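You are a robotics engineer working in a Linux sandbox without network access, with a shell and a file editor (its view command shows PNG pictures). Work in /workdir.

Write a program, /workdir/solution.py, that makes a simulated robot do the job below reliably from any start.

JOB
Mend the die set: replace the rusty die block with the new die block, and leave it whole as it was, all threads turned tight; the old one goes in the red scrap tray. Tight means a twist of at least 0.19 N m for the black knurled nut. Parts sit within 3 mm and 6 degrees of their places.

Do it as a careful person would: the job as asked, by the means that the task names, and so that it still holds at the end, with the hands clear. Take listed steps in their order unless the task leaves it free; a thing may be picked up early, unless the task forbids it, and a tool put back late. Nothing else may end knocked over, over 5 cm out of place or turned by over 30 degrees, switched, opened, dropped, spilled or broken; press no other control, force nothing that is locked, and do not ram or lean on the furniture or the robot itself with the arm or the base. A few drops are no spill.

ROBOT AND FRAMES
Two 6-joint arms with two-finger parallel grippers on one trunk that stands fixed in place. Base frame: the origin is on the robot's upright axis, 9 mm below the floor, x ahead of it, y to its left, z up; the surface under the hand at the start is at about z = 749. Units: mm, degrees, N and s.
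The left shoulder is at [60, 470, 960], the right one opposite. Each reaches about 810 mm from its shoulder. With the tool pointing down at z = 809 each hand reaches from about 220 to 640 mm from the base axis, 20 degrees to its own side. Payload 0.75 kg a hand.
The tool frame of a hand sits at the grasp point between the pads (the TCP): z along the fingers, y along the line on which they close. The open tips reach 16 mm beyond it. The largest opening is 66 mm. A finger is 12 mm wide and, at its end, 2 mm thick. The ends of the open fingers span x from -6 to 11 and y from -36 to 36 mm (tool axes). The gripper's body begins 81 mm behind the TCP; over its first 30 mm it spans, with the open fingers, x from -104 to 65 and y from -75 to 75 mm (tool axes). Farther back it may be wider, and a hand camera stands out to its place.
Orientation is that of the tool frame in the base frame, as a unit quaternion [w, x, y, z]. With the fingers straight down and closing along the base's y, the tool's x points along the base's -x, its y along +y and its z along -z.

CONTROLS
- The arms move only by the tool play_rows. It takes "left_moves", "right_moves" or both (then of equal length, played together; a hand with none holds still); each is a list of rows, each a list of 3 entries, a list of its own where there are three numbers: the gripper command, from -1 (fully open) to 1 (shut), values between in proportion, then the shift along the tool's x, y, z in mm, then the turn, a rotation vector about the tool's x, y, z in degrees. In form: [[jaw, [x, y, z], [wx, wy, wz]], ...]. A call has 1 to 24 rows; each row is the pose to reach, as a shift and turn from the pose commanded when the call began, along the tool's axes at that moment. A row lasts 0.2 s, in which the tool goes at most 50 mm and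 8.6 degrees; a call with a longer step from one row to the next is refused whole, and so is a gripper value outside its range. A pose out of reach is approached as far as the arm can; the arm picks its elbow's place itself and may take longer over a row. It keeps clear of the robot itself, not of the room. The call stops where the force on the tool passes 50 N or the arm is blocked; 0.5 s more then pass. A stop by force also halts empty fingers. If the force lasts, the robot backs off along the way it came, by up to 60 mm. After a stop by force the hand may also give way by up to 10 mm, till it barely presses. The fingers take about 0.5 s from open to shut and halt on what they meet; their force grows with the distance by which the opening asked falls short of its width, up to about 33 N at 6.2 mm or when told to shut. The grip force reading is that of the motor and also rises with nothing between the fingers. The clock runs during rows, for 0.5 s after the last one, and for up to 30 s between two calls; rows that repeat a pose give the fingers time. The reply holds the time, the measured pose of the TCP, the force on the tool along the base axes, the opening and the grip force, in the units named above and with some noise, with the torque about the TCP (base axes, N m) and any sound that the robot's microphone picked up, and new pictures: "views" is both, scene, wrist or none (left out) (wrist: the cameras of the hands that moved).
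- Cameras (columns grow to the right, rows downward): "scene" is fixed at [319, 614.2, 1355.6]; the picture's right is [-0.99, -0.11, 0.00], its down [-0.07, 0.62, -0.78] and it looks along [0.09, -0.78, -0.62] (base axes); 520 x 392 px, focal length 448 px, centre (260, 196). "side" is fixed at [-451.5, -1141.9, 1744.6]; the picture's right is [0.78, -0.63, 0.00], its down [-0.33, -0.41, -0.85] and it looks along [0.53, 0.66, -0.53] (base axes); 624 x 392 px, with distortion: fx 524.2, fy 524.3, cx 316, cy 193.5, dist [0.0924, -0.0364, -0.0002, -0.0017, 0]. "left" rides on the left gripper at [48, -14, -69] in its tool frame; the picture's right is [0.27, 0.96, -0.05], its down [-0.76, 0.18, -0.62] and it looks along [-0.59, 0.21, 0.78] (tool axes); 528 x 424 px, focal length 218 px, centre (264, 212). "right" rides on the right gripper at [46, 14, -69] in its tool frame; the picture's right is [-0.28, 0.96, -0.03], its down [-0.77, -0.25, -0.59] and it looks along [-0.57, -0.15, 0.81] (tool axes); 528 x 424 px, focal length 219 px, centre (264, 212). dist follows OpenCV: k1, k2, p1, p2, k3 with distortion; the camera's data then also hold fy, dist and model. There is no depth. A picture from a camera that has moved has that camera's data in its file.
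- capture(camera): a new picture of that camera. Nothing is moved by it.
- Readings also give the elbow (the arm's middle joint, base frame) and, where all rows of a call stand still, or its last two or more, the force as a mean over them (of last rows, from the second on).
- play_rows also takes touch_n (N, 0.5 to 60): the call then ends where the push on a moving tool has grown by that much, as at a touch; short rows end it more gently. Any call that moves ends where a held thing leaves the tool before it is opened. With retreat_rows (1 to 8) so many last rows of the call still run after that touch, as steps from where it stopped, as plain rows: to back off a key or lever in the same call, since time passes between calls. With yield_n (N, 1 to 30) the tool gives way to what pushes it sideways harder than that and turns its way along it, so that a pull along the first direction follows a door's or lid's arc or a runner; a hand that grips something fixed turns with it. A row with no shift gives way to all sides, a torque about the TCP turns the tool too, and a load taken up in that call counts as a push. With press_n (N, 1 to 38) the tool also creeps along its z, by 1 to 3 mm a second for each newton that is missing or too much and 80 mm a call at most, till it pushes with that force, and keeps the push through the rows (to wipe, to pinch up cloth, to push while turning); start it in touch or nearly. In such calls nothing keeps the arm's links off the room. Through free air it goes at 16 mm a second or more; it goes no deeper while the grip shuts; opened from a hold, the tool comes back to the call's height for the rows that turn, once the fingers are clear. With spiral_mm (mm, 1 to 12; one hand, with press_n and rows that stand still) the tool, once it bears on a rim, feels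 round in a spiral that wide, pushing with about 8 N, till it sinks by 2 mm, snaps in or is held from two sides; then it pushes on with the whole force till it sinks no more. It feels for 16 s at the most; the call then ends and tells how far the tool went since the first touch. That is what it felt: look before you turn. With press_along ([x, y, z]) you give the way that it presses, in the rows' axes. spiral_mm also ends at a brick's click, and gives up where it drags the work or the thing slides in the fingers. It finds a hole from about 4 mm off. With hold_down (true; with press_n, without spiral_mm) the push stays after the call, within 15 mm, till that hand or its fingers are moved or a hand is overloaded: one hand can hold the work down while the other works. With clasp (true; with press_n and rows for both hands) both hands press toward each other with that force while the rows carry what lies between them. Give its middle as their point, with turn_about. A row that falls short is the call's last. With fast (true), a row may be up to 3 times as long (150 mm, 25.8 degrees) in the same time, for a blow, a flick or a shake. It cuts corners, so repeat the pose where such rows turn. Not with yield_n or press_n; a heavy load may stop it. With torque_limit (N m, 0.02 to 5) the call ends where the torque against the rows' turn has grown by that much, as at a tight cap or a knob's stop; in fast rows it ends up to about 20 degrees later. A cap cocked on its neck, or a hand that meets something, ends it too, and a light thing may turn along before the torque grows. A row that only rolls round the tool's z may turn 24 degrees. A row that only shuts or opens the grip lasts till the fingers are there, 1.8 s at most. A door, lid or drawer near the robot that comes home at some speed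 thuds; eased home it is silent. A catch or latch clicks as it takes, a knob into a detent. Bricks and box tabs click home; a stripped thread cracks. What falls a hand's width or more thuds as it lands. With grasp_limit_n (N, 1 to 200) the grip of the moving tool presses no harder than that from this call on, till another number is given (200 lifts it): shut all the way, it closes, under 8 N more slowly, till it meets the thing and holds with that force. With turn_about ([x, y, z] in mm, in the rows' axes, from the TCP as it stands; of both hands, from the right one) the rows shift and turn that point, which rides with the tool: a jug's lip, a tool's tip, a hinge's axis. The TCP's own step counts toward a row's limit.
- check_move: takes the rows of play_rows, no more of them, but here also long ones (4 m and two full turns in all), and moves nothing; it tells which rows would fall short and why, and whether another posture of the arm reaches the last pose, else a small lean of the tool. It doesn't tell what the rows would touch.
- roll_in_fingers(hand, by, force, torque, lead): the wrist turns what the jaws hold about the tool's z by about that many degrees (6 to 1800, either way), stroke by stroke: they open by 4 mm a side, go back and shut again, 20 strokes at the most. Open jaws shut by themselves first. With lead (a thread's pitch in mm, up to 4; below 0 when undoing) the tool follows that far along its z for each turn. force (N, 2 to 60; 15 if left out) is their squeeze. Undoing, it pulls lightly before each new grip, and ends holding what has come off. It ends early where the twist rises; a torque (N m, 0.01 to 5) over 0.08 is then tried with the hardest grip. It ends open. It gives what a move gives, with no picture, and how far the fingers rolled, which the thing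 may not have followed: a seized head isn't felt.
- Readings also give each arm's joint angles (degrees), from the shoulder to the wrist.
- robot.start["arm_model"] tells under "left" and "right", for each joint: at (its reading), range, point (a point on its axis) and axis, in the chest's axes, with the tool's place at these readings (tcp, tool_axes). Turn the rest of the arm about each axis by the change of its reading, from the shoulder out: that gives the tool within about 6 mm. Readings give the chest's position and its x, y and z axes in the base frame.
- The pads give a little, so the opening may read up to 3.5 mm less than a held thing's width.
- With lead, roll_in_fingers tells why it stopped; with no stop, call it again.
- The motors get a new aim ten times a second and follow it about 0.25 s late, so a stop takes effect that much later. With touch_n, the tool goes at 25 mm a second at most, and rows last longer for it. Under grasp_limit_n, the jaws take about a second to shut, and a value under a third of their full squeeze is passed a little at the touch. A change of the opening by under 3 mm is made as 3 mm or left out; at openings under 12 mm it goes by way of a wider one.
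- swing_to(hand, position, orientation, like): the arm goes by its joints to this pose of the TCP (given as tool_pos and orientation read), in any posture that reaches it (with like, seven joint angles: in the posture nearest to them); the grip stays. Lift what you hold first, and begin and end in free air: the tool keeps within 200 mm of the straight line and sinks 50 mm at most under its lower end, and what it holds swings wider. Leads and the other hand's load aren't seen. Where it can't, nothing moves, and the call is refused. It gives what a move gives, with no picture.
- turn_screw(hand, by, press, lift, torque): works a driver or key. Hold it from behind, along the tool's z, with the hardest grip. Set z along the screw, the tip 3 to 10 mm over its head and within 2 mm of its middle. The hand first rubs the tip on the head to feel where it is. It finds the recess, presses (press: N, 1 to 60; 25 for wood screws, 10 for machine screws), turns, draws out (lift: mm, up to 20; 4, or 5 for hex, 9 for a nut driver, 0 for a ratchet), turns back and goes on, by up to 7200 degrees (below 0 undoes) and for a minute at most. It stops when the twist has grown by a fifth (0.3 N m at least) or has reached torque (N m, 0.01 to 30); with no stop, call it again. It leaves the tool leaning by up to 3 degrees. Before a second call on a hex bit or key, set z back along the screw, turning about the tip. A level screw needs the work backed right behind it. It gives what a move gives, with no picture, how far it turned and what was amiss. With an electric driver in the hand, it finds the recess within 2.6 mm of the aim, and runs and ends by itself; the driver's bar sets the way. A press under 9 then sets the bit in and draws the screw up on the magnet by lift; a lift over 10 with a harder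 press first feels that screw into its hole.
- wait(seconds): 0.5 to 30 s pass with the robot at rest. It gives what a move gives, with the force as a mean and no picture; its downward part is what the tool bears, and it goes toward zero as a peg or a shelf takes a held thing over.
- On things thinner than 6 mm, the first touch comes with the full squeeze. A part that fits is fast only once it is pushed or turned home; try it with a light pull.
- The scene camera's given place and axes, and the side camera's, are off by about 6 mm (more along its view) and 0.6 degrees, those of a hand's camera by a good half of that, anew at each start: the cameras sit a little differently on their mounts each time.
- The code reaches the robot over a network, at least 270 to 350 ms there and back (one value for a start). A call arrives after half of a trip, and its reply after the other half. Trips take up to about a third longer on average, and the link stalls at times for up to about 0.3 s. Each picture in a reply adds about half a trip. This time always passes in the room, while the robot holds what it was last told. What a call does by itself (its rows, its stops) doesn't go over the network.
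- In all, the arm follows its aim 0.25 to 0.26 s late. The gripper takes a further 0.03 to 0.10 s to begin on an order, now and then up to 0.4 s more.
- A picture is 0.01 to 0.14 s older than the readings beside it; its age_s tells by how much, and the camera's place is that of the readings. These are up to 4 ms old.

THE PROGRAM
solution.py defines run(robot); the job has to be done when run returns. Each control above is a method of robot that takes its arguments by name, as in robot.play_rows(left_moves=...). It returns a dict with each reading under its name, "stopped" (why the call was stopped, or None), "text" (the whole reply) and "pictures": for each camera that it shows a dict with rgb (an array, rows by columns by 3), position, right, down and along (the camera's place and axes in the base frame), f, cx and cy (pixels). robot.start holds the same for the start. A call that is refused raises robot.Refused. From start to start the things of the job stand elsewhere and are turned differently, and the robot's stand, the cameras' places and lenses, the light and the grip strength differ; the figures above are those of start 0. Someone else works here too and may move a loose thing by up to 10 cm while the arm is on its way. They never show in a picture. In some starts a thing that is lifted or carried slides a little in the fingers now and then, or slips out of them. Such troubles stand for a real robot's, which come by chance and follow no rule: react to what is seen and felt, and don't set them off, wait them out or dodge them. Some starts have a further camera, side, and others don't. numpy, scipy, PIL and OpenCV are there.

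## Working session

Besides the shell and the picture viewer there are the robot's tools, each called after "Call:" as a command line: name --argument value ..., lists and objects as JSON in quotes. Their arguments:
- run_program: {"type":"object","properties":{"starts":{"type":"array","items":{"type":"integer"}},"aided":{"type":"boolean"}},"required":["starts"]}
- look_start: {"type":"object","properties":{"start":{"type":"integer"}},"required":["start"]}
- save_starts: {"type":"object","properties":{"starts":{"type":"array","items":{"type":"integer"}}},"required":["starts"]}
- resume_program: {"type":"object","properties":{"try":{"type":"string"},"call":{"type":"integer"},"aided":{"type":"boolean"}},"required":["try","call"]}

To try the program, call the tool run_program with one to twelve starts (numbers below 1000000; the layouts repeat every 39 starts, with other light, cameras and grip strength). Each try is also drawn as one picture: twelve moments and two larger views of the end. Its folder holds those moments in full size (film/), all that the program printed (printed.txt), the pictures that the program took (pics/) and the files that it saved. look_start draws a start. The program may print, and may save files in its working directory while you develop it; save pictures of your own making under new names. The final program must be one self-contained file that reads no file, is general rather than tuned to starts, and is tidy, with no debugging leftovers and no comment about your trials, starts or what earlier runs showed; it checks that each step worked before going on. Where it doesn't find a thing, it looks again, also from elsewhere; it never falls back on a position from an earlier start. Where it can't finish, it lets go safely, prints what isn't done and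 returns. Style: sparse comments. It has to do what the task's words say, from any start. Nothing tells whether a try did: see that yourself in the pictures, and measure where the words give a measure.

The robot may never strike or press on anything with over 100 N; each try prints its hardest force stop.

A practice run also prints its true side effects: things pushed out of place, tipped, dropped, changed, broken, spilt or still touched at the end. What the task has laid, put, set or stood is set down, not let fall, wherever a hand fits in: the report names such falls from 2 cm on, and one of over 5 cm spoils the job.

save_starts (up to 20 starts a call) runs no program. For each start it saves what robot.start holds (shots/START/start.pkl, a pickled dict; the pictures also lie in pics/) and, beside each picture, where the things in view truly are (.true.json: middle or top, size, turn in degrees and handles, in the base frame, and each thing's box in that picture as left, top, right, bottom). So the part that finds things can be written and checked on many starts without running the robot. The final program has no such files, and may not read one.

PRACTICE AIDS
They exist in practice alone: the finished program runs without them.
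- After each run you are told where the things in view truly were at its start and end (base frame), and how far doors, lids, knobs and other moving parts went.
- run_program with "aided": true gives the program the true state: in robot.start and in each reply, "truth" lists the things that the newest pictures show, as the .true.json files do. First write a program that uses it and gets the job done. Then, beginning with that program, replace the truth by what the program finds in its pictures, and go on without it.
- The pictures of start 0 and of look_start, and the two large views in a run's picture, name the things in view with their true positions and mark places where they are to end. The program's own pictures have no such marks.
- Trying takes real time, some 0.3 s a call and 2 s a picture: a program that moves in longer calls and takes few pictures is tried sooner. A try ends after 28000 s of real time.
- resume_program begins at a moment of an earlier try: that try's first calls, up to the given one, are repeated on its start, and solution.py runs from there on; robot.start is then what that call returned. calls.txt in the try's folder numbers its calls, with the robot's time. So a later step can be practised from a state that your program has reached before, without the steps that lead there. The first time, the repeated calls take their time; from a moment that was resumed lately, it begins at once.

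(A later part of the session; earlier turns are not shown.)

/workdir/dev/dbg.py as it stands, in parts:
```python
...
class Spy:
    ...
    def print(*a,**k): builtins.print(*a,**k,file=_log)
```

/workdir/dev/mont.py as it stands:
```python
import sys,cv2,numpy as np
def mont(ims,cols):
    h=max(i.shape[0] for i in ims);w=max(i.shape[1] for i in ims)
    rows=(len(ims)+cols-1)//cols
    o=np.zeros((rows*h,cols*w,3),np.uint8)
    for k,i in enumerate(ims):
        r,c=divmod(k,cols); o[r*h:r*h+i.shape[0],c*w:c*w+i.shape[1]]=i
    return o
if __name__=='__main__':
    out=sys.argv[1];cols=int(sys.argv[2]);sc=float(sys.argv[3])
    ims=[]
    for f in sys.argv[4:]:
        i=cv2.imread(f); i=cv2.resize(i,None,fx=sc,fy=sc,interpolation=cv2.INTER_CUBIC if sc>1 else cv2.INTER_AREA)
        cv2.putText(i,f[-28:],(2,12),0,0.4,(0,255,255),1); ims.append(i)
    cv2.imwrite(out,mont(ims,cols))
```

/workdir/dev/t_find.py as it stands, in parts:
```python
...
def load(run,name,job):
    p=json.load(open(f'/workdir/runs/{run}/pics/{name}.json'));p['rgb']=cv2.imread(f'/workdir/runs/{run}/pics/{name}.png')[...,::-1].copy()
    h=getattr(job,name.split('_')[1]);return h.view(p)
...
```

```bash
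cd /workdir && cat dev/p6_job.py
```

```text
# ---------------------------------------------------------------- handling

DOWN = np.diag([-1.0, 1.0, -1.0])
PAD_X = 4.0
TRAVEL_HEIGHT = 110.0
SEATED = [0.25, 0.25, 0.2, 0.3, 0.1, 0.2]
ON_STUD = [0.2, 0.2, 0.6, 0.2, 0.2, 0.1]
ON_TABLE = [3, 3, 0.2, 0.2, 0.2, 2]
PUSHED = np.array([1.5, 1.5, 0, 0, 0, 0.7])
SLID = np.array([0.4, 0.02, 0.5, 0.05, 0.6, 0.03])
NOWHERE = frame([0, 0, 1e4])
LOOKOUTS = ((420, -180), (290, -180), (420, -420), (290, -420), (380, 20), (530, -300), (380, -620))


def tool(point, yaw, lean=0.0, pad=PAD_X):
    """The tool with its fingertips at the point and its camera looking toward yaw, leaning back from there."""
    return frame(point, rot_z(yaw) @ DOWN @ rot_y(-lean)) @ frame([-pad, 0, -TIP_Z])


def level(T):
    return frame(T[:3, 3], rot_z(heading(T[:, 0])))


def root(part):
    return root(part.parent) if isinstance(part.parent, Part) else part


class Bench:
    """Looking at, taking, carrying and fitting the parts."""

    def __init__(self, robot):
        self.world = world = World()
        self.left, self.right = Hand(robot, "left", world), Hand(robot, "right", world)
        self.sole, self.retainer, self.tray = make_sole(), make_retainer(), make_tray()
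        self.old = make_block("rusty die block", BROWNS, RUST, False)
        self.new = make_block("new die block", GREYS, STEEL, True)
        self.nuts, self.pins = [make_nut() for _ in STUDS], [make_pin() for _ in PINS]
        self.searches, self.lying_anyhow = Counter(), {self.new}
        for part in (self.sole, self.new, self.tray):
            world.put(part, None, NOWHERE, ON_TABLE)
        world.put(self.retainer, self.sole, frame([0, 0, RETAINER_SEAT]), SEATED)
        for nut, x in zip(self.nuts, STUDS):
            world.put(nut, self.sole, frame([x, 0, NUT_SEAT + 0.5]), ON_STUD)
        self.hand, self.calibrated, self.views = None, [], []

    def outward(self, point):
        return heading(point - self.hand.shoulder)

    def on_table(self, place):
        return frame([*place[:2], self.world.table], rot_z(place[2]))

    def across(self, pose):
        """The heading square to a part that leads away from the shoulder."""
        outward = self.outward(pose[:3, 3])
        return outward + wrap(heading(pose[:, 1]) - outward, 180)

    def go(self, goal, speed):
        hand = self.hand
        for pace in (speed, 50, 50):
            if hand.move(goal, pace) and norm(difference(goal, hand.pose())[:3]) < 20:
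                return
            DEBUG("SHORT", S.calls, difference(goal, hand.pose()))
        raise Failure(f"the {hand.name} arm is held up")

    def travel(self, goal, speed=180):
        """Go to the goal at a height that clears what is on the table, turning where it is nearer the robot."""
        hand, here = self.hand, self.hand.pose()
        far = difference(goal, here)
        if norm(far[:2]) > 15 or norm(far[3:]) > 10:
            height = self.world.table + TRAVEL_HEIGHT + 15 * hand.holds_bar
            start, end = (shifted(T, max(height - T[2, 3], 0) * UP) for T in (here, goal))
            stops = [start, end]
            if hand.holds_bar and max(start[0, 3], end[0, 3]) > 460 and abs(far[5]) > 20:
                back = np.array([max(start[0, 3], end[0, 3]) - 450, 0, 0])
                stops.insert(1, shifted(max(stops, key=lambda T: T[0, 3]), -back))
            for stop in stops:
                if min(norm(difference(stop, T)) for T in (hand.pose(), goal)) > 4:
                    self.go(stop, 55 if hand.holds_bar and stop is start else speed)
        self.go(goal, speed)

    def face(self, point, orientation, distance, dip=10):
        """Show a spot to the camera at this angle to the fingers, leaning out as far as the arm's reach demands."""
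        sideways = rot_z(self.outward(point))[:, 1]
        x, _, z = self.hand.mount[:3, 3]
        back = frame([np.tan(np.radians(dip)) * (distance - z) - x, 0, -distance])
        poses = [frame(point, rot(-lean * sideways) @ orientation[:3, :3]) @ back for lean in range(0, 50, 3)]
        self.travel(max(poses, key=lambda T: min(self.hand.margin(T), 4)), 220)

    def picture(self):
        self.views.append(self.hand.view())
        return self.views[-1]

    def refit(self, view, part, loose):
        """Fit a part and all on it near its believed place; False if the picture doesn't bear that out."""
        world = self.world
        before = world.belief.snapshot()
        for factor, share in ((1, 0.45), (7, 0.65)):
            world.belief.loosen(part, factor * loose)
            found = world.fit(view, world.riders(part))
            SHOW(view, part, found)
            along = sum(match.good - share * match.seen for match in found.values())
            across = sum(match.cross_good - 0.4 * match.cross_seen for match in found.values())
            if along >= 0 and across >= -3:
                return True
            world.belief.restore(before)
        DEBUG("LOST", part.name)
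        return False

    def look(self, part):
        """Refresh the places of a loose part and of what the hand holds; False if the part isn't there."""
        view = self.picture()
        if self.hand.load is not None:
            self.refit(view, self.hand.load, SLID)
        return self.refit(view, part, PUSHED)

    def track(self, part):
        """Look at a loose part and search for it if it has been moved; True if the hand could stay."""
        there = self.look(part)
        if not there:
            self.search(part)
        return there

    def overlook(self, spot, height=375):
        self.face(np.r_[spot, self.world.table], DOWN, height)
        return self.picture()

    def search(self, part):
        """Find a loose part from high up, and make sure of it from nearer by."""
        world, known, placed = self.world, self.world.pose(part), part.origin is not NOWHERE
        rest = 12.0 * (part in self.lying_anyhow and not part.round)
        stations = [((x, y if self.hand is self.right else -y), 230 if part.round else 375) for x, y in LOOKOUTS]
        if placed:
            stations.insert(0, (known[:2, 3], 150 if part.round else 375))
        for spot, height in stations:
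            view = self.overlook(spot, height)
            before = world.snapshot()
            around = [min(spot[0], 420), spot[1]] if part.round else spot
            if world.find(view, part, world.candidates(view, part, around, 210, rest), 0.5):
                hint = level(world.pose(part))
                world.restore(before)
                self.face(hint[:3, 3], rot_z(self.across(hint)) @ DOWN, 80 if part.round else 220)
                view = self.picture()
                poses = world.candidates(view, part, hint[:2, 3], 40 if part.round else 130, rest)
                if world.find(view, part, [frame([*hint[:2, 3], rest], hint), *poses], 0.6):
                    if placed and world.pose(part)[:3, 0] @ known[:3, 0] < 0:
                        part.origin = part.origin @ frame(R=rot_z(180))
                    self.searches[part] += 1
                    DEBUG("FOUND", part.name, difference(world.pose(part), known), TRUTH(self.hand, part.name))
                    return
        raise Failure(f"the {part.name} was not found")

    def sits(self, part, parent, origin):
        """Whether the pictures show the part on this seat; if so, that is where it is taken to be."""
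        world, base, spread = self.world, root(parent), ON_STUD if part in self.nuts else SEATED
        for turn in (None, 0, 60):
            seat = frame(world.point(parent, origin[:3, 3]), world.pose(parent))
            if turn is not None:
                self.face(seat[:3, 3], rot_z(self.across(seat) + turn) @ DOWN, 75)
            world.put(part, None, shifted(seat, -world.table * UP), ON_TABLE)
            if self.track(base):
                before = world.belief.snapshot()
                world.put(part, parent, origin, spread)
                match = world.fit(self.views[-1], [part])[part]
                DEBUG("SITS", part.name, turn, match.good, match.seen, world.has_colour(self.views[-1], part), world.belief[part])
                if match.good > 0.5 * match.seen + 3 and world.has_colour(self.views[-1], part):
                    return True
                world.belief.restore(before)
        world.put(part, None, NOWHERE, ON_TABLE)
        return False

    def persist(self, part, action, worked=None):
        """Do an action on a part till it has worked, finding the part again if it gets away."""
        world, source = self.world, (part.parent, part.origin)
        for _ in range(4):
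            try:
                action()
                if worked is None:
                    return
            except Dropped as trouble:
                print(trouble)
                DEBUG("DROPPED", S.calls, self.hand.pose()[:3, 3])
                self.let_go(FULL_GAP)
            last = level(world.pose(part))
            if worked and worked():
                return
            if source[0] is None or not self.sits(part, *source):
                world.put(part, None, frame([*last[:2, 3], 0], last), ON_TABLE)
                self.lying_anyhow.add(part)
                self.search(part)
        raise Failure(f"the {part.name} kept getting away")

    def use(self, hand):
        """Work with this hand from now on; the first time, gauge its arm on the die set."""
        world = self.world
        if hand is not self.hand:
            self.hand = self.left if hand is self.right else self.right
            self.stand_clear()
            self.hand = hand
        if hand not in self.calibrated:
            known = world.pose(self.sole)
            self.search(self.sole)
            for distance, turn in ((100, 70), (80, -60)):
                across = self.across(world.pose(self.sole))
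                self.face(world.point(self.sole, NUT_SEAT * UP), rot_z(across + turn) @ DOWN, distance)
                self.track(self.sole)
            miss = difference(known, world.pose(self.sole))[[0, 1, 5]]
            if self.calibrated and norm(miss * [1, 1, 8]) < 40:
                world.belief.observe(self.sole, [0, 1, 5], miss, [2, 2, 0.5])
            self.calibrated.append(hand)

    def stand_clear(self):
        self.travel(frame([330, 0.9 * self.hand.shoulder[1], self.world.table + 300], DOWN), 220)

    def bar_grasp(self, height, *stations, hand=None, offsets=(0,), heavy=False):
        """The grasp of a bar, in its own frame, with which the arm reaches one pose of each station, and its merit."""
        hand, options = hand or self.hand, []
        for x in offsets:
            for yaw in (0, 180):
                for lean in range(0, 31, 5):
                    grasp = tool([x * self.world.scale, 0, height * self.world.scale + lean / 12], yaw, lean)
                    margin = min(max(hand.margin(T @ grasp) for T in poses) for poses in stations)
                    roll = abs(hand.solve(stations[-1][0] @ grasp)[5])
                    strain = heavy * sum(min(hand.overreach(T @ grasp) for T in poses) for poses in stations)
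                    options.append((min(margin, 6) + 3 * min(margin - 1, 0) - strain / 12
                                    - lean / 20 - abs(x) / 60 - roll / 300, grasp))
        return max(options, key=lambda option: option[0])

    def approach(self, part, grasp, opening, hover=40):
        """Bring the open fingers over the part, following it if it has been moved."""
        self.hand.opening = opening
        for _ in range(4):
            self.travel(shifted(grasp(), hover * UP))
            if self.track(root(part)) and norm(difference(shifted(grasp(), hover * UP), self.hand.pose())) < 8:
                return
        raise Failure(f"the hand did not get over the {part.name}")

    def spans(self, part):
        return abs(self.hand.gap + 1.5 - self.world.scale * part.size[1]) < 3

    def settle(self, goal, leeway=0.0):
        """Bring the fingertips to the goal, or up to leeway higher if they land on something; False if not."""
        hand = self.hand
        for _ in range(3):
            for moves in range(4):
                miss = difference(goal, hand.pose())
                if moves > 1 and miss[2] < -9:
                    return False
                if moves > 1 and -leeway < miss[2] < -1 and hand.force[2] > 12:
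                    DEBUG("BLOCKED", miss)
                    goal, leeway = shifted(goal, (1 - miss[2]) * UP), 0
                    hand.move(shifted(goal, 3 * UP), 45)
                elif norm(miss[:2]) > 3 or abs(miss[2]) > 1.5 or norm(miss[3:5]) > 1.2:
                    hand.move(goal, 45)
            hand.aim(goal, tolerance=0.14)
            if abs(difference(goal, hand.pose())[2]) < 2.6:
                return True
        return False

    def take(self, part, grasp, opening, hover=40):
        hand = self.hand
        for _ in range(4):
            self.approach(part, grasp, opening, hover)
            goal = grasp()
            if self.settle(goal, part.size[2] / 3):
                hand.grip(0)
                DEBUG("take", part.name, difference(hand.pose(), goal), hand.gap)
                if self.spans(part):
                    return
                hand.grip(opening)
            DEBUG("RETAKE", difference(hand.pose(), goal))
        raise Dropped(f"the fingers did not get hold of the {part.name}")

    def carry(self, part):
        """From now on the part rides in the fingers, which have squared it up."""
        hand, world = self.hand, self.world
        held = inv(hand.pose()) @ world.pose(part)
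        up = unit(held[:3, 2] * [1, 0, 1])
        side = np.array([0, 1.0 if part.round else np.sign(held[1, 1]), 0])
        world.put(part, hand, frame(held[:3, 3] * [1, 0, 1], np.c_[np.cross(side, up), side, up]),
                  [0.5, 0.15, 0.7, 0.5, 0.7, 0.4])
        hand.bear(part)

    def lift(self, part, height):
        """Raise the part along its own upright, drawing it nearer if the shoulder is too weak."""
        hand = self.hand
        self.carry(part)
        up, top = self.world.pose(part)[:3, 2], hand.pose()[2, 3] + height
        for _ in range(5):
            start = hand.pose()
            hand.move(shifted(start, 22 * up), 40)
            if hand.pose()[2, 3] < start[2, 3] + 8:
                hand.move(shifted(start, 32 * up), 40)
            if hand.pose()[2, 3] > start[2, 3] + 8:
                if hand.pose()[2, 3] < top - 4:
                    self.go(shifted(start, (top - start[2, 3]) * up), 40)
                return
            DEBUG("WEAK", hand.overreach(start))
            hand.move(shifted(start, -20 * rot_z(self.outward(start[:3, 3]))[:, 0]), 30, learn=False)
        raise Failure(f"the {part.name} could not be lifted")

    def placing(self, pose):
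        """The tool's pose at which the held part has this pose."""
        return pose @ inv(self.world.pose(self.hand.load)) @ self.hand.pose()

    def let_go(self, opening, rise=45):
        hand = self.hand
        if hand.load is not None and hand.load.parent is hand:
< truncated lines 308-499 >
... - lean - abs(roll) / 40

        self.take(nut, lambda: self.nut_grasp(nut, *max(options, key=merit)), 44)
        upright = norm(hand.pose()[:2, 2]) < np.sin(np.radians(4.5))
        self.lift(nut, 20)
        return upright

    def rubs(self, margin):
        """Whether the fingertips are down on the retainer, or within this margin of it."""
        return self.hand.pose()[2, 3] - TIP_Z < self.world.point(self.sole, NUT_SEAT * UP)[2] + margin

    def is_loose(self):
        """Whether what the fingers hold follows a pull that is too light to raise the die set."""
        hand, joints, height = self.hand, self.hand.joints, self.hand.pose()[2, 3]
        for pull in (8, 12):
            hand.follow([joints], push=hand.bearing(-pull), learn=False)
            rise = hand.pose()[2, 3] - height
            DEBUG("  rise", round(rise, 1), hand.force[2], hand.gap)
            if not 0.5 < rise < 3:
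                break
        hand.relax()
        return rise >= 3

    def regrip(self, nut, roll, travel):
        """Bring the fingers round a nut that has moved so far up its stud, and shut them for the next stroke."""
        hand, world = self.hand, self.world
        nut.origin[2, 3] = np.clip(nut.origin[2, 3] + travel, NUT_SEAT, STUD_TOP)
        world.belief.loosen(nut, [0, 0, 0.3, 0, 0, 0])
        hand.grip(42)
        if self.rubs(1.5):
            DEBUG("LOW")
            self.settle(shifted(hand.pose(), 8 * UP))
        hand.roll(roll, NUT_PIVOT)
        if self.look(self.sole) and self.settle(self.nut_grasp(nut, roll)):
            hand.grip(0)
        if not self.spans(nut):
            hand.grip(44)
            self.take(nut, lambda: self.nut_grasp(nut, roll), 44, 30)

    def unscrew(self, nut):
        hand = self.hand
        self.take(nut, lambda: self.nut_grasp(nut, STROKE), 44, 30)
        gripped_at = hand.pose()[2, 3]
        for stroke in range(16):
            if self.spans(nut) and self.is_loose() and self.spans(nut):
                nut.origin[2, 3] += (hand.pose()[2, 3] - gripped_at) / self.world.scale
                return
            if stroke:
                self.regrip(nut, STROKE, 0.8)
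                gripped_at = hand.pose()[2, 3]
            hand.roll(-STROKE, NUT_PIVOT)
        raise Failure("a nut would not come off")

    def park_nut(self, nut):
        if nut.parent is self.sole:
            self.unscrew(nut)
            self.lift(nut, 15)
        else:
            self.lift_loose_nut(nut)
        self.set_down(self.parking[nut])

    def take_off(self, bar, height, rise):
        world, place = self.world, self.parking[bar]
        ends = [self.on_table(place + [0, 0, turn]) for turn in (0, 180)]
        self.take(bar, lambda: world.pose(bar) @ self.bar_grasp(
            height, ends, [world.pose(bar)], heavy=bar is self.old)[1], 46)
        self.lift(bar, rise)
        self.look(self.sole)
        self.set_down(place)

    def take_apart(self):
        for nut in self.nuts:
            self.persist(nut, lambda: self.park_nut(nut))
        CHECK(self, "nuts")
        self.persist(self.retainer, lambda: self.take_off(self.retainer, 1.0, 25))
        self.world.put(self.old, self.sole, frame([0, 0, SOLE_TOP]), SEATED)
        for pin, x in zip(self.pins, PINS):
            self.world.put(pin, self.old, frame([x, 0, BLOCK_HEIGHT]), SEATED)
        self.persist(self.old, lambda: self.take_off(self.old, 3, 60))

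    def slot_depth(self, view):
        """How strongly a line shows along the middle of the new block's side that faces the camera."""
        T = self.world.to_camera(view, self.new)
        z, x = np.meshgrid(np.arange(3, 12.1, 0.5), np.arange(-100, 100, 0.5), indexing="ij")
        pixels = view.pixels(apply(T, np.stack([x, np.full_like(x, 11 * np.sign(inv(T)[1, 3])), z], -1)))
        side = cv2.remap(np.float32(view.rgb).mean(2), np.float32(pixels), None, cv2.INTER_CUBIC)
        side = np.log(cv2.blur(side.clip(0), (13, 1))[:, view.shows(pixels[-1])] + 10)
        below, above = side[:-12] - side[6:-6], side[12:] - side[6:-6]
        line = np.minimum(abs(below), abs(above)) * (below * above > 0)
        return np.percentile(line, 40, axis=1).max() if line.size else 0.0

    def read_new_block(self):
        """Set the new block's frame so that its slotted side is the one meant to face the label."""
        world, new, depths = self.world, self.new, []
        for _ in range(5):
            pose = world.pose(new)
            away = np.sign(np.cos(np.radians(heading(pose[:, 1]) - self.across(pose))))
            self.face(world.point(new, BLOCK_HEIGHT * UP), pose @ tool(UP, 90 * away, 14 + 14 * len(depths)), 70, 17)
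            if not self.track(new):
                depths = []
                continue
            depths.append(self.slot_depth(self.views[-1]))
            if len(depths) == 2:
                if (np.mean(depths) > 0.075) != (away > 0):
                    new.origin = new.origin @ frame(R=rot_z(180))
                DEBUG("slot", np.round(depths, 3), as_place(world.pose(new)))
                return
        raise Failure("the slot of the new die block could not be seen")

    def mount_new_block(self):
        world, new = self.world, self.new

        def seat():
            return world.seat(self.sole, 0, SOLE_TOP)

        def grasp():
            return world.pose(new) @ self.bar_grasp(3.5, [world.pose(new)], [seat()], heavy=True)[1]

        for _ in range(3):
            self.read_new_block()
            searches = self.searches[new]
            self.take(new, grasp, 40)
            if self.searches[new] == searches:
                self.lift(new, 30)
                self.fit_on(seat, [STUD_TOP - SOLE_TOP, RETAINER_SEAT - SOLE_TOP])
                return self.let_go(40, 60)
            self.let_go(40)
        raise Failure("the new die block would not stay in its place")

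    def fit_new_block(self):
        self.persist(self.new, self.mount_new_block, lambda: self.sits(self.new, self.sole, frame([0, 0, SOLE_TOP])))

    def move_pin(self, pin, x):
        world, hand = self.world, self.hand

        def grasp(point, lean):
            return tool(point + (3 + lean / 12) * UP, self.outward(point), lean)

        def seat():
            point = world.point(self.new, [x, 0, BLOCK_HEIGHT])
            return frame(point, rot_z(self.outward(point)))

        def take():
            ends = world.pose(pin)[:3, 3], seat()[:3, 3]
            lean = max(range(0, 25, 4), key=lambda lean: min(6, *(hand.margin(grasp(end, lean)) for end in ends)))
            return grasp(ends[0], lean)

        self.take(pin, take, 30)
        self.lift(pin, 22)
        self.fit_on(seat, [PIN_SHANK], -PIN_SHANK)
        self.let_go(30)

    def move_pins(self):
        same_way = np.sign(self.world.pose(self.old)[:3, 0] @ self.world.pose(self.new)[:3, 0])
        for pin, x in zip(self.pins, same_way * np.array(PINS)):
            self.persist(pin, lambda: self.move_pin(pin, x),
                         lambda: self.sits(pin, self.new, frame([x, 0, BLOCK_HEIGHT])))

    def mount_retainer(self):
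        world, retainer = self.world, self.retainer
        turns = [frame([0, 0, RETAINER_SEAT], rot_z(turn)) for turn in (0, 180)]

        def seat(turn):
            return world.seat(self.sole, 0, RETAINER_SEAT) @ frame(R=turn)

        self.take(retainer, lambda: world.pose(retainer) @ self.bar_grasp(
            1.5, [seat(turn) for turn in turns], [world.pose(retainer)])[1], 44)
        self.lift(retainer, 30)
        turn = min(turns, key=lambda turn: abs(self.hand.solve(self.placing(seat(turn)))[5]))
        self.fit_on(lambda: seat(turn), [STUD_TOP - RETAINER_SEAT])
        self.let_go(44)

    def fit_retainer(self):
        self.persist(self.retainer, self.mount_retainer,
                     lambda: self.sits(self.retainer, self.sole, frame([0, 0, RETAINER_SEAT])))
        self.retainer.outlines[1:] = stud_tips()

    def start_nut(self, nut, x):
        """Set the nut on its stud and turn it till its thread holds."""
        world, hand = self.world, self.hand

        def seat():
            point = world.point(self.sole, [x, 0, STUD_TOP])
            return frame(point, rot_z(self.outward(point) + STROKE))

        def point():
            return apply(inv(hand.pose()), world.pose(nut)[:3, 3])

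        if not self.lift_loose_nut(nut):
            DEBUG("MOVED back")
            self.set_down(self.parking[nut])
            self.take(nut, lambda: self.nut_grasp(nut, 0), 44)
            self.lift(nut, 20)
        for roll in (0, -50, 50, 0, -90, 90, 0):
            self.hover(lambda: shifted(seat(), 18 * UP) @ frame(R=rot_z(-STROKE - roll)))
            goal = self.line_up(seat, point, look=False)
            self.lower(goal, point(), 4)
            DEBUG("  on", difference(hand.pose(), goal), hand.force)
            hand.roll(STROKE, point(), 14, hand.bearing(2.2))
            DEBUG("  rolled", hand.pose()[2, 3] - goal[2, 3], hand.moment, TRUTH(hand, "black knurled nut"))
            if not self.is_loose():
                hand.bear(None)
                world.put(nut, self.sole, frame([x, 0, STUD_TOP - 1.5]), ON_STUD)
                return
        raise Failure("a nut would not catch on its thread")

    def twist(self):
        """The torque with which the hand turns a nut home."""
        return -self.hand.moment @ self.hand.forward(self.hand.joints)[:3, 2] - ROLL_FRICTION

    def tighten(self, twists):
        """Turn on in small steps, bearing down more and more so that the die set stays; True once it is tight."""
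        hand = self.hand
        command = np.r_[(hand.joints - hand.sag)[:5], hand.inverse(hand.command)[5]]
        for step in range(7):
            twists.append(self.twist())
            DEBUG("  tight", round(twists[-1], 2), hand.gap, TRUTH(hand, "black knurled nut"), TRUTH(hand, "die set sole"))
            if sum(np.greater(twists, AMPLE_TWIST)) >= 2 or sum(np.greater(twists, ENOUGH_TWIST)) >= 4:
                return True
            command[5] += 5.0
            if (twists[-1] < 0.07 or command[5] > JOINT_HIGH[5]
                    or not hand.play([command + hand.bearing(2.2 * step)]) or self.rubs(0.8)):
                break
        hand.relax()
        return False

    def run_down(self, nut):
        """Spin the nut down its thread, in short turns once it may come to its seat."""
        hand, turned, twists = self.hand, 0, []
        while turned < 3600:
            if hand.joints[5] > STROKE - 8 or not self.spans(nut) or self.rubs(1.2):
                self.regrip(nut, -STROKE, -0.8)
            angle = 2 * STROKE if turned < 500 else 20
            hand.roll(min(hand.joints[5] + angle, STROKE), NUT_PIVOT, min(angle / 1.9, 22))
            turned += angle
            if self.twist() < 0.1:
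                twists.clear()
            elif self.spans(nut) and not self.rubs(0.8):
                DEBUG("  snug", turned)
                if self.tighten(twists):
                    return self.let_go(44)
        raise Failure("a nut did not come tight")

    def screw_on(self, nut, x):
        self.start_nut(nut, x)
        self.run_down(nut)
        if not self.sits(nut, self.sole, frame([x, 0, NUT_SEAT])):
            raise Failure("a nut is fast but was not seen down on the retainer")

    def screw_nuts_on(self):
        for nut, x in zip(self.nuts, STUDS):
            self.persist(nut, lambda: self.screw_on(nut, x))

    def in_tray(self):
        ends = apply(inv(self.world.pose(self.tray)), self.world.point(self.old, [[-118, 0, 0], [118, 0, 0]]))
        return (abs(ends) < self.world.scale * np.array([146, 58, 16])).all()

    def make_room(self, bar):
        """Slide the die set away from a bar that lies too close beside it for the fingers."""
        sole = self.world.pose(self.sole)
        along, beside, _ = apply(inv(sole), self.world.pose(bar)[:3, 3])
        if abs(along) < 150 and abs(beside) < 70:
            self.slide_set(as_place(sole @ frame([0, beside - np.copysign(85, beside), 0])), 1)

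    def carry_to_tray(self):
        world, old, tray = self.world, self.old, self.tray
        if self.in_tray():
            return
        self.make_room(old)
        self.use(self.left)
        ends = [world.pose(tray) @ frame(R=rot_z(turn)) for turn in (0, 180)]
        room = self.table.distances([(as_place(world.pose(self.sole)), SOLE_ROOM)])

        def nearer():
            return self.on_table(self.table.take_off(as_place(world.pose(old))[None], room)[0][0])

        def grasp():
            return world.pose(old) @ self.bar_grasp(3, ends, [nearer()], [world.pose(old)], heavy=True)[1]

        self.take(old, grasp, 44)
        DEBUG("nearer", difference(nearer(), world.pose(old)))
        if norm(difference(nearer(), world.pose(old))[:2]) > 5:
            self.drag(old, nearer())
        DEBUG("overreach", self.hand.overreach(self.hand.pose()))
        self.lift(old, 30)
        for _ in range(3):
            self.travel(self.resting(as_place(world.pose(tray)), 70), 130)
            if self.track(tray):
                break
        self.set_down(as_place(world.pose(tray)), 40, 4 * world.scale)

    def scrap_old_block(self):
        self.use(self.left)
        self.search(self.tray)
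        self.persist(self.old, self.carry_to_tray, lambda: self.look(self.old) and self.in_tray())

    def put_set_back(self):
        self.slide_set(self.table.home, 20)
        self.stand_clear()
        miss = as_place(self.world.pose(self.sole)) - self.table.home
        if norm(miss[:2]) > 40 or abs(wrap(miss[2])) > 25:
            raise Failure("the die set would not slide back")

    def steps(self):
        return {"find the parts": self.survey,
                "take the die set apart": self.take_apart,
                "fit the new die block": self.fit_new_block,
                "move the punch pins over": self.move_pins,
                "fit the retainer": self.fit_retainer,
                "screw the nuts on": self.screw_nuts_on,
                "put the rusty die block in the scrap tray": self.scrap_old_block,
                "slide the die set back": self.put_set_back}

    def give_up(self):
        """Set down what the hand holds, and take the hand away."""
        hand = self.hand
        with suppress(Failure, hand.robot.Refused):
            if hand.load is not None:
                self.set_down(self.table.parking(room_for(hand.load), self.lying_about(hand.load), False)[0])
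        with suppress(Failure, hand.robot.Refused):
            self.let_go(44)
            self.stand_clear()


def run(robot):
    job = Repair(robot)
    steps = job.steps()
    try:
        for name, step in list(steps.items()):
            step()
            del steps[name]
    except Exception as trouble:
        print(f"Stopped because {trouble}. Not done: {'; '.join(steps)}.")
        job.give_up()
    else:
        print("The die set is mended, and the rusty die block is in the scrap tray.")
```

```bash
cd /workdir && for n in 233 239 243 247; do python - <<E
import json
d=json.load(open('runs/040_start406/pics/${n}_right.json'))
print({k:d[k] for k in d if k in('position','right','along')})
E
done; python dev/mont.py /tmp/m.png 4 0.6 runs/040_start406/pics/{233,239,243,247}_right.png; sed -n 305,502p dev/p6_job.py
```

```text
{'position': [332.6, -32.9, 898.9], 'right': [0.7012, 0.711, 0.0526], 'along': [0.4903, -0.4273, -0.7596]}
{'position': [400.9, -102.7, 905.1], 'right': [-0.7054, -0.7086, -0.0188], 'along': [-0.3807, 0.4012, -0.8331]}
{'position': [332.9, -35.0, 899.6], 'right': [0.7026, 0.7098, 0.0499], 'along': [0.484, -0.4254, -0.7647]}
{'position': [400.9, -102.3, 907.0], 'right': [-0.7059, -0.7079, -0.0229], 'along': [-0.3797, 0.4055, -0.8315]}
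    def let_go(self, opening, rise=45):
        hand = self.hand
        if hand.load is not None and hand.load.parent is hand:
            self.world.hand_over(hand.load, None, ON_TABLE)
        hand.bear(None)
        hand.relax()
        hand.grip(opening)
        hand.move(shifted(hand.pose(), rise * UP), 80)

    def resting(self, place, floor):
        """The tool's pose at which the held part lies at the place, whichever way round is handier."""
        hand = self.hand
        spot = np.r_[place[:2], self.world.table + floor - (1 if hand.holds_bar else 2.5)]
        yaws = [place[2], place[2] + 180] if hand.holds_bar else [self.outward(spot)]
        return max((self.placing(frame(spot, rot_z(yaw))) for yaw in yaws),
                   key=lambda T: min(hand.margin(T), 6) - abs(hand.solve(T)[5] - hand.joints[5]) / 200)

    def set_down(self, place, opening=44, floor=0.0):
        hand, world, part = self.hand, self.world, self.hand.load
        goal = self.resting(place, floor)
        self.travel(shifted(goal, 25 * UP), 130)
        hand.move(goal, 40)
        if hand.pose()[2, 3] > goal[2, 3] + 3:
            hand.move(goal, 30)
        DEBUG("set", part.name, difference(hand.pose(), goal), hand.gap)
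        rest = level(world.pose(part))
        rest[2, 3] = floor
        world.put(part, None, rest, ON_TABLE)
        self.let_go(opening)

    def hover(self, pose):
        """Bring the held part to a pose over the die set, and look at both."""
        for _ in range(3):
            self.travel(self.placing(pose()), 130)
            if self.track(self.sole):
                return
        raise Failure("the die set could not be made out")

    def line_up(self, pose, point, look=True):
        """Hover with the held part just above a pose, aimed at it; gives the tool's goal."""
        hand = self.hand
        for attempt in range(4):
            above = shifted(self.placing(pose()), 4 * UP)
            miss = difference(above, hand.pose())
            if norm(miss[:2]) > 3 or not -3 < miss[2] < 1.5 or norm(miss[3:5]) > 1.0 or abs(miss[5]) > 5:
                hand.move(above, 30)
            if look and not attempt:
                self.look(self.sole)
        goal = self.placing(pose())
        hand.aim(goal, point())
        DEBUG("  line", difference(goal, hand.pose()), hand.correction(goal, point())[3:])
        return goal

    def lower(self, goal, point, beyond):
        """Go down with the shoulder alone, so that no other joint has to break loose; gives the joints' aim."""
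        hand, start = self.hand, self.hand.joints.copy()
        drop = hand.correction(shifted(goal, -beyond * UP), point) * SHOULDER
        hand.follow([start + t * drop for t in np.linspace(0.2, 1, 5)], learn=False)
        return start + drop

    def enter(self, goal, point, depth):
        """Lower the held part onto its opening, rubbing round till it sinks in."""
        hand, pressing = self.hand, self.lower(goal, point, depth + 2)
        circle = [np.array([np.cos(a), np.sin(a), 0, 0, 0, 0.4 * np.sin(a / 2)]) for a in np.arange(22) * np.pi / 3.6]
        wiggles = [hand.correction(nudge(hand.pose(), way), point) * WRIST for way in circle] + [np.zeros(6)]
        for radius in (1.2, 2.0, 2.8, 3.6, None):
            sunk = goal[2, 3] - hand.pose()[2, 3]
            DEBUG("  enter", round(sunk, 1), hand.force)
            if sunk > depth or radius is None:
                return sunk > depth
            hand.follow([pressing + radius * wiggle for wiggle in wiggles], learn=False)

    def fit_on(self, seat, entries, tip=0.0):
        """Put the held part on its seat; entries are the heights over it at which it must slip into a fit."""
        hand, world, part = self.hand, self.world, self.hand.load

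        def point():
            return apply(inv(hand.pose()), world.point(part, tip * UP))

        for _ in range(10):
            self.hover(lambda: shifted(seat(), (entries[0] * world.scale + 14) * UP))
            for height in entries:
                goal = self.line_up(lambda: shifted(seat(), height * world.scale * UP), point)
                if not self.enter(goal, point(), 3.0):
                    break
            else:
                for _ in range(3):
                    hand.move(self.placing(shifted(seat(), -2 * UP)), 25)
                    DEBUG("  seat", difference(hand.pose(), self.placing(seat())), hand.force)
                    if world.pose(part)[2, 3] < seat()[2, 3] + 1.5:
                        return
        raise Failure(f"the {part.name} would not go onto its seat")


# ---------------------------------------------------------------- the job

STROKE = 150.0
NUT_PIVOT = np.array([2.5, 0, TIP_Z])
ROLL_FRICTION = 0.06  # N m of the torque reading that the wrist's own friction makes up
ENOUGH_TWIST, AMPLE_TWIST = 0.27, 0.36  # N m, where 0.19 is asked for


class Repair(Bench):
    def __init__(self, robot):
        super().__init__(robot)
        self.table, self.parking = None, {}

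    def read_label(self):
        """Set the die set's frame so that its yellow label is on the side of negative y."""
        yellow = Counter()
        for view in self.views:
            for side in (-1, 1):
                strips = [[x, side * y, SOLE_TOP] for x in range(-36, 37, 2) for y in (21, 29)]
                colours = self.world.colours(view, self.sole, strips)
                yellow[side] += (colours[:, :2].min(1) - colours[:, 2] > 30).sum()
        DEBUG("label", yellow)
        if yellow[1] > yellow[-1]:
            self.sole.origin = self.sole.origin @ frame(R=rot_z(180))

    def survey(self):
        world = self.world
        self.use(self.right)
        self.read_label()
        self.overlook(LOOKOUTS[1])
        self.search(self.new)
        self.table = Table(world, self.views, self.sole, self.left, self.right)
        new = world.pose(self.new)
        self.slide_set(self.table.work_place(abs(wrap(heading(new[:, 0]) - self.outward(new[:3, 3]), 180)) < 22), 1)
        self.use(self.right)
        self.face(world.point(self.sole, NUT_SEAT * UP), rot_z(self.across(world.pose(self.sole))) @ DOWN, 100)
        self.track(self.sole)
        places, _ = self.table.arrange(as_place(world.pose(self.sole)))
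        self.parking = dict(zip([self.old, self.retainer] + self.nuts, places))
        DEBUG("parking", places, _)

    def lying_about(self, but):
        """The places and rooms of the other parts that lie on the table, the die set first."""
        return [(as_place(self.world.pose(part)), SOLE_ROOM if part is self.sole else room_for(part))
                for part in (self.sole, self.new, *self.parking) if part.parent is None and part is not but]

    def drag(self, part, there):
        """Slide what the fingers grip over the table, bearing more of the die set's weight if it sticks."""
        hand, world = self.hand, self.world
        held = inv(hand.pose()) @ world.pose(part)
        goal = there @ inv(held)
        for speed, pull in ((40, 1.0), (25, 2.1), (15, 2.8)):
            easing = -SHOULDER * pull * (part is self.sole)
            if hand.follow(hand.line(goal, speed), push=easing, learn=False) and norm(hand.force[:2]) < 36:
                lag = np.clip((hand.solve(goal) - hand.joints) * [1, 0, 1, 0, 0, 1], -5, 5)
                hand.follow([hand.solve(goal)], rest=2, push=easing + lag, learn=False)
                DEBUG("slid", lag, difference(hand.pose(), goal), hand.force, hand.gap)
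                break
        hand.relax()
        moved = level(hand.pose() @ held)
        moved[2, 3] = 0
        world.put(part, None, moved, ON_TABLE)

    def slide_set(self, place, tolerance):
        """Slide the whole die set by its retainer, gripping it where it is far from its place."""
        world = self.world
        for attempt in range(4):
            here, there = world.pose(self.sole), self.on_table(place)
            misses = {x: norm(apply(there, [x, 0, 0]) - apply(here, [x, 0, 0])) for x in (0, -92, 92)}
            DEBUG("slide", difference(there, here), misses)
            if max(misses.values()) < tolerance:
                return
            offsets = [x for x in misses if not attempt or misses[x] > 0.4 * max(misses.values())]
            grasps = {hand: self.bar_grasp(RETAINER_SEAT - 4, [there], [here], hand=hand, offsets=offsets)
                      for hand in (self.left, self.right)}
            hand = max(grasps, key=lambda hand: grasps[hand][0] + (hand is self.hand))
            merit, grasp = grasps[hand]
            if merit < -12:
                return
            self.use(hand)
            self.take(self.retainer, lambda: world.pose(self.sole) @ grasp, 50)
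            self.drag(self.sole, there)
            self.let_go(50, 60)
            self.track(self.sole)
            tolerance = max(tolerance, 12)

    def nut_grasp(self, nut, roll, lean=0.0):
        point = self.world.point(nut, (4.4 + lean / 12) * UP)
        return tool(point, self.outward(point) - roll, lean, NUT_PIVOT[0])

    def lift_loose_nut(self, nut):
        """Pick a nut off the table with room for the fingers; False if the reach made them lean."""
        hand, room = self.hand, self.table.distances(self.lying_about(nut))
        options = [(roll, lean) for roll in range(-90, 90, 15) for lean in (0, *range(8, 37, 4))]

        def merit(option):
            roll, lean = option
            T = self.nut_grasp(nut, roll, lean)
            clearance = np.clip(self.table.clearance(as_place(T)[None], FINGER_ROOM, room)[0], -12, 4)
            begun = norm(np.delete(difference(T, hand.pose()), 2)) < 7
            return 20 * min(hand.margin(T) + begun, 1) + clearance + 5 * begun - lean - abs(roll) / 40

        self.take(nut, lambda: self.nut_grasp(nut, *max(options, key=merit)), 44)
        upright = norm(hand.pose()[:2, 2]) < np.sin(np.radians(4.5))
```

```bash
cd /workdir && cat dev/p4_hand.py
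```

```text
# ---------------------------------------------------------------- the arms

UPPER_ARM = np.array([59.55, 0.0, 300.0])
FOREARM, WRIST_TO_TCP, FULL_GAP = 300.0, 199.8, 66.0
JOINT_LOW = np.array([-170, -100, 16, -100, 8, -166])
JOINT_HIGH = np.array([170, 66.5, 172, 100, 120, 166])
SHOULDER, WRIST = np.eye(6)[1], np.array([0, 0, 0, 1, 1, 1])
SLACK = np.array([0.6, 0.6, 0.8, 0.25, 0.25, 0.15])
OWN_SAG = np.array([0.0, 0.45, 0.0, 0.0, 0.1, 0.0])
SHOULDER_STIFFNESS = 3000.0  # N mm a degree
LIFTING_REACH = 495.0  # not far beyond it the shoulder is too weak to raise a die block


def leverage(wrist, tool):
    """The reach of an upright tool that loads the shoulder as much as these level distances do."""
    return 0.57 * wrist + 0.43 * tool


class Failure(Exception):
    pass


class Dropped(Failure):
    pass


class Hand:
    """One arm. Poses are true ones; joint angles are those read, mirrored for the left arm."""

    def __init__(self, robot, name, world):
        self.robot, self.name, self.world = robot, name, world
        start = robot.start
        self.shoulder = np.array(start["arm_model"][name]["point"][1]) + np.round(start["chest position"])
        self.errors = [(name, "offsets"), (name, "slack")]
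        world.belief.reset(self.errors[0], [1.3, 0.9, 1.0, 3.0, 1.5, 2.5])
        world.belief.reset(self.errors[1], SLACK)
        self.read(start)
        self.command = self.forward(self.joints)
        self.opening = FULL_GAP
        self.load = None
        self.seen_from = self.joints
        # A moving joint comes to rest at command + sag - band * direction.
        self.sag = OWN_SAG.copy()
        self.band = np.array([0.18, 1.15, 0.5, 0.12, 0.3, 0.27])
        self.doubt = np.tile(np.diag([0.3, 0.15]) ** 2, (6, 1, 1))
        self.cast = np.ones(3)
        self.given_mount = inv(self.command) @ View(start["pictures"][name], self).given
        self.mount, self.mount_fits = self.given_mount, []
        self.cast = self.view(start["pictures"][name]).cast()

    @property
    def holds_bar(self):
        return self.load is not None and not self.load.round

    def bear(self, load):
        self.load = load
        self.sag = OWN_SAG + np.array([0, 0.075, 0.035, 0, 0, 0]) * (load.size[2] if self.holds_bar else 0)
        self.doubt[1:5, 0, 0] += [0.2, 0.1, 0.04, 0.08] if self.holds_bar else 0.02

    def forward(self, q):
        upper = rot_z(q[0]) @ rot_y(q[1])
        fore = upper @ rot_y(q[2])
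        tool = fore @ rot_z(q[3]) @ rot_y(q[4]) @ rot_z(q[5])
        return frame(self.shoulder + upper @ UPPER_ARM + FOREARM * fore[:, 2] + WRIST_TO_TCP * tool[:, 2], tool)

    def inverse(self, T):
        wrist = T[:3, 3] - WRIST_TO_TCP * T[:3, 2] - self.shoulder
        upper, crook = norm(UPPER_ARM), np.arctan2(UPPER_ARM[0], UPPER_ARM[2])
        bend = np.arccos(np.clip((wrist @ wrist - upper ** 2 - FOREARM ** 2) / (2 * upper * FOREARM), -1, 1))
        lean = np.arctan2(norm(wrist[:2]), wrist[2])
        lean -= np.arctan2(FOREARM * np.sin(bend), upper + FOREARM * np.cos(bend))
        arm = [heading(wrist), np.degrees(lean - crook), np.degrees(bend + crook)]
        R = (rot_z(arm[0]) @ rot_y(arm[1] + arm[2])).T @ T[:3, :3]
        return np.array(arm + [heading(R[:, 2]), np.degrees(np.arccos(np.clip(R[2, 2], -1, 1))),
                               heading([-R[2, 0], R[2, 1]])])

    def pose(self, joints=None):
        belief = self.world.belief
        q = self.joints if joints is None else joints
        return nudge(self.forward(q + belief[self.errors[0]]), belief[self.errors[1]])

    def solve(self, T):
        belief = self.world.belief
        return self.inverse(nudge(T, -belief[self.errors[1]])) - belief[self.errors[0]]

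    def margin(self, T):
        """Degrees left to the nearest joint limit at this pose; the elbow is to stay well bent."""
        q = self.solve(T)
        return min((q - JOINT_LOW).min(), (JOINT_HIGH - q).min(), (q[2] - 38) / 2)

    def overreach(self, T):
        reaches = norm((apply(T, [-WRIST_TO_TCP * UP, 0 * UP]) - self.shoulder)[:, :2], axis=1)
        return max(leverage(*reaches) - LIFTING_REACH, 0)

    def read(self, reply):
        w, x, y, z = reply[self.name + "_orientation"]
        self.joints = self.inverse(frame(reply[self.name + "_tool_pos"], Rotation.from_quat([x, y, z, w]).as_matrix()))
        self.gap = reply[self.name + "_finger_gap"]
        self.force = np.array(reply[self.name + "_ft_force"])
        self.moment = np.array(reply[self.name + "_moment"])
        self.reply = reply

    def view(self, picture=None):
        view = View(picture or self.robot.capture(camera=self.name)["pictures"][self.name], self)
        view.joints = self.joints = self.inverse(view.given @ inv(self.given_mount))
        view.gap = self.gap
        if self.gap > FULL_GAP - 2 and len(self.mount_fits) < 8:
            error, share = fit_mount(view, self.given_mount)
            if share > 0.6:
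                self.mount_fits.append(error)
                self.mount = nudge(self.given_mount, np.median(self.mount_fits, 0))
        view.mask_fingers(self.mount)
        return self.attend(view)

    def attend(self, view):
        """Forget as much of the arm's slack as its posture has changed since the last picture used."""
        keep = np.exp(-0.02 - norm((view.joints - self.seen_from) * [1, 1, 1, 1, 1, 0.3]) / 40)
        self.world.belief.loosen(self.errors[1], SLACK * np.sqrt(1 - keep ** 2), keep)
        self.seen_from = view.joints
        return view

    def play(self, commands, fast=False):
        """Send joint commands as rows, with rows between where a step would be too long; False if stopped."""
        poses, last = [], self.command
        for q in commands:
            goal = self.forward(q)
            d = difference(goal, last)
            count = int(max(norm(d[:3]) / 48, norm(d[3:]) / (25 if fast else 8.3))) + 1
            poses += [nudge(last, d * (i + 1) / count) for i in range(count)]
            last = goal
        jaw = float(np.clip(1 - 2 * self.opening / FULL_GAP, -1, 1))
        for first in range(0, len(poses), 24):
            steps = [inv(self.command) @ T for T in poses[first:first + 24]]
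            rows = [[jaw, T[:3, 3].round(4).tolist(), rotvec(T).round(5).tolist()] for T in steps]
            self.read(self.robot.play_rows(**{self.name + "_moves": rows}, fast=fast))
            self.command = poses[first + len(steps) - 1]
            if self.reply["stopped"]:
                self.command = self.forward(self.joints - OWN_SAG)
                self.bear(self.load)
                self.doubt[:, 0, 0] += 0.5
                DEBUG("STOP", S.calls, self.reply["stopped"][:90], self.force, self.moment)
            if self.load is not None and self.gap < 0.4 * self.load.size[1]:
                raise Dropped(f"the {self.load.name} slipped out of the fingers")
            if self.reply["stopped"]:
                return False
        return True

    def follow(self, path, rest=1, push=0.0, learn=True, fast=False):
        """Lead the joints along a path, ahead of it by what friction holds back."""
        before, at, way, commands = self.joints, self.joints, np.zeros(6), []
        for q in np.clip(path, JOINT_LOW, JOINT_HIGH):
            moving = abs(q - at) > 0.04
            way = np.where(moving, np.sign(q - at), way)
            at = np.where(moving, q, at)
            commands.append(at + way * self.band - self.sag + push)
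        done = self.play(commands + commands[-1:] * rest, fast)
        if done and learn:
            self.learn(way, abs(self.joints - before), self.joints - at)
        return done

    def learn(self, way, moved, miss):
        """Improve sag and band by how the joints missed their aims; a free hand's excess sag is a mistaken command."""
        self.doubt[:, 0, 0] += (norm(moved[:3]) / (70 if self.holds_bar else 200)) ** 2
        for j in range(6):
            stalled = way[j] * SHOULDER[j] < 0 and self.holds_bar and self.overreach(self.pose()) > 15
            if (way[j] or moved[j] > 0.3) and not stalled:
                h = np.array([1, -way[j]])
                self.doubt[j] += np.diag([0.04 + 0.4 * max(abs(miss[j]) - 0.5, 0), 0.01]) ** 2
                gain = self.doubt[j] @ h / (h @ self.doubt[j] @ h + (0.25 if moved[j] < 0.1 else 0.15) ** 2)
                self.doubt[j] -= np.outer(gain, h @ self.doubt[j])
                self.sag[j] += gain[0] * miss[j]
                self.band[j] += gain[1] * miss[j]
        if not self.holds_bar:
            self.command = self.forward(self.inverse(self.command) + self.sag - OWN_SAG)
            self.sag = OWN_SAG.copy()

    def line(self, goal, speed):
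        """Joint angles along a straight way; a bar in the fingers stays level as it swivels."""
        start, change = self.pose(), self.solve(goal) - self.joints
        way, turn = goal[:3, 3] - start[:3, 3], goal[:3, :3] @ start[:3, :3].T
        swivel = change[0] - change[5]
        swivel += wrap(heading([turn[0, 0] + turn[1, 1], turn[1, 0] - turn[0, 1]]) - swivel)
        lean = rotvec(rot_z(-swivel) @ turn)
        count = int(max(norm(way) / (0.2 * speed), abs(change[3:]).max() / 8)) + 1
        path = []
        for t in np.arange(1, count + 1) / count:
            even = self.joints + t * change
            turned = rot_z(t * swivel) @ rot(t * lean) @ start[:3, :3] if self.holds_bar else self.pose(even)
            path.append(even + wrap(self.solve(frame(start[:3, 3] + t * way, turned)) - even))
        return path

    def move(self, goal, speed=150, learn=True):
        return self.follow(self.line(goal, speed), learn=learn)

    def correction(self, goal, point):
        """Changes of the shoulder and wrist joints that bring a point of the tool to its place at the goal."""
        tip = frame(point)
        here = self.pose() @ tip
        J = np.stack([difference(self.pose(self.joints + 0.01 * e) @ tip, here) / 0.01 for e in np.eye(6)], 1)
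        rows, columns, change = [0, 1, 2, 5], [1, 3, 4, 5], np.zeros(6)
        change[columns] = np.linalg.solve(J[np.ix_(rows, columns)], difference(goal @ tip, here)[rows])
        return change

    def aim(self, goal, point=TIP_Z * UP, tolerance=0.09):
        """Set the wrist, which sticks least, so that the shoulder alone would take the point to the goal."""
        for _ in range(5):
            change = self.correction(goal, point) * WRIST
            if (abs(change[3:]) < tolerance * np.array([1, 1, 2.5])).all():
                break
            self.follow([self.joints + change])

    def roll(self, angle, pivot, step=22, push=0.0):
        """Turn the last joint to this angle while the wrist keeps a point of the tool in its place."""
        def offset(q):
            return (apply(self.forward(q), pivot) - apply(self.forward(self.joints), pivot))[:2]

        J = np.stack([offset(self.joints + 0.01 * e) / 0.01 for e in np.eye(6)[3:5]], 1)
        path = np.linspace(self.joints, np.r_[self.joints[:5], angle], int(abs(angle - self.joints[5]) / step) + 2)[1:]
        for q in path:
            q[3:5] -= np.linalg.solve(J, offset(q))
        return self.follow(path, rest=0, push=push, learn=self.opening > 0, fast=True)

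    def bearing(self, force):
        """Joint offsets with which the shoulder bears down with this force (pulls up, below 0)."""
        lever = norm(self.pose()[:2, 3] - self.shoulder[:2])
        return SHOULDER * (force * lever / SHOULDER_STIFFNESS + np.sign(force) * self.band[1])

    def relax(self):
        self.follow([self.joints], rest=0, learn=False)

    def grip(self, opening):
        self.opening = opening
        for _ in range(3):
            if self.play([self.inverse(self.command)] * 3) and self.gap > opening - 4:
                return
        raise Failure("the fingers do not move as told")
```

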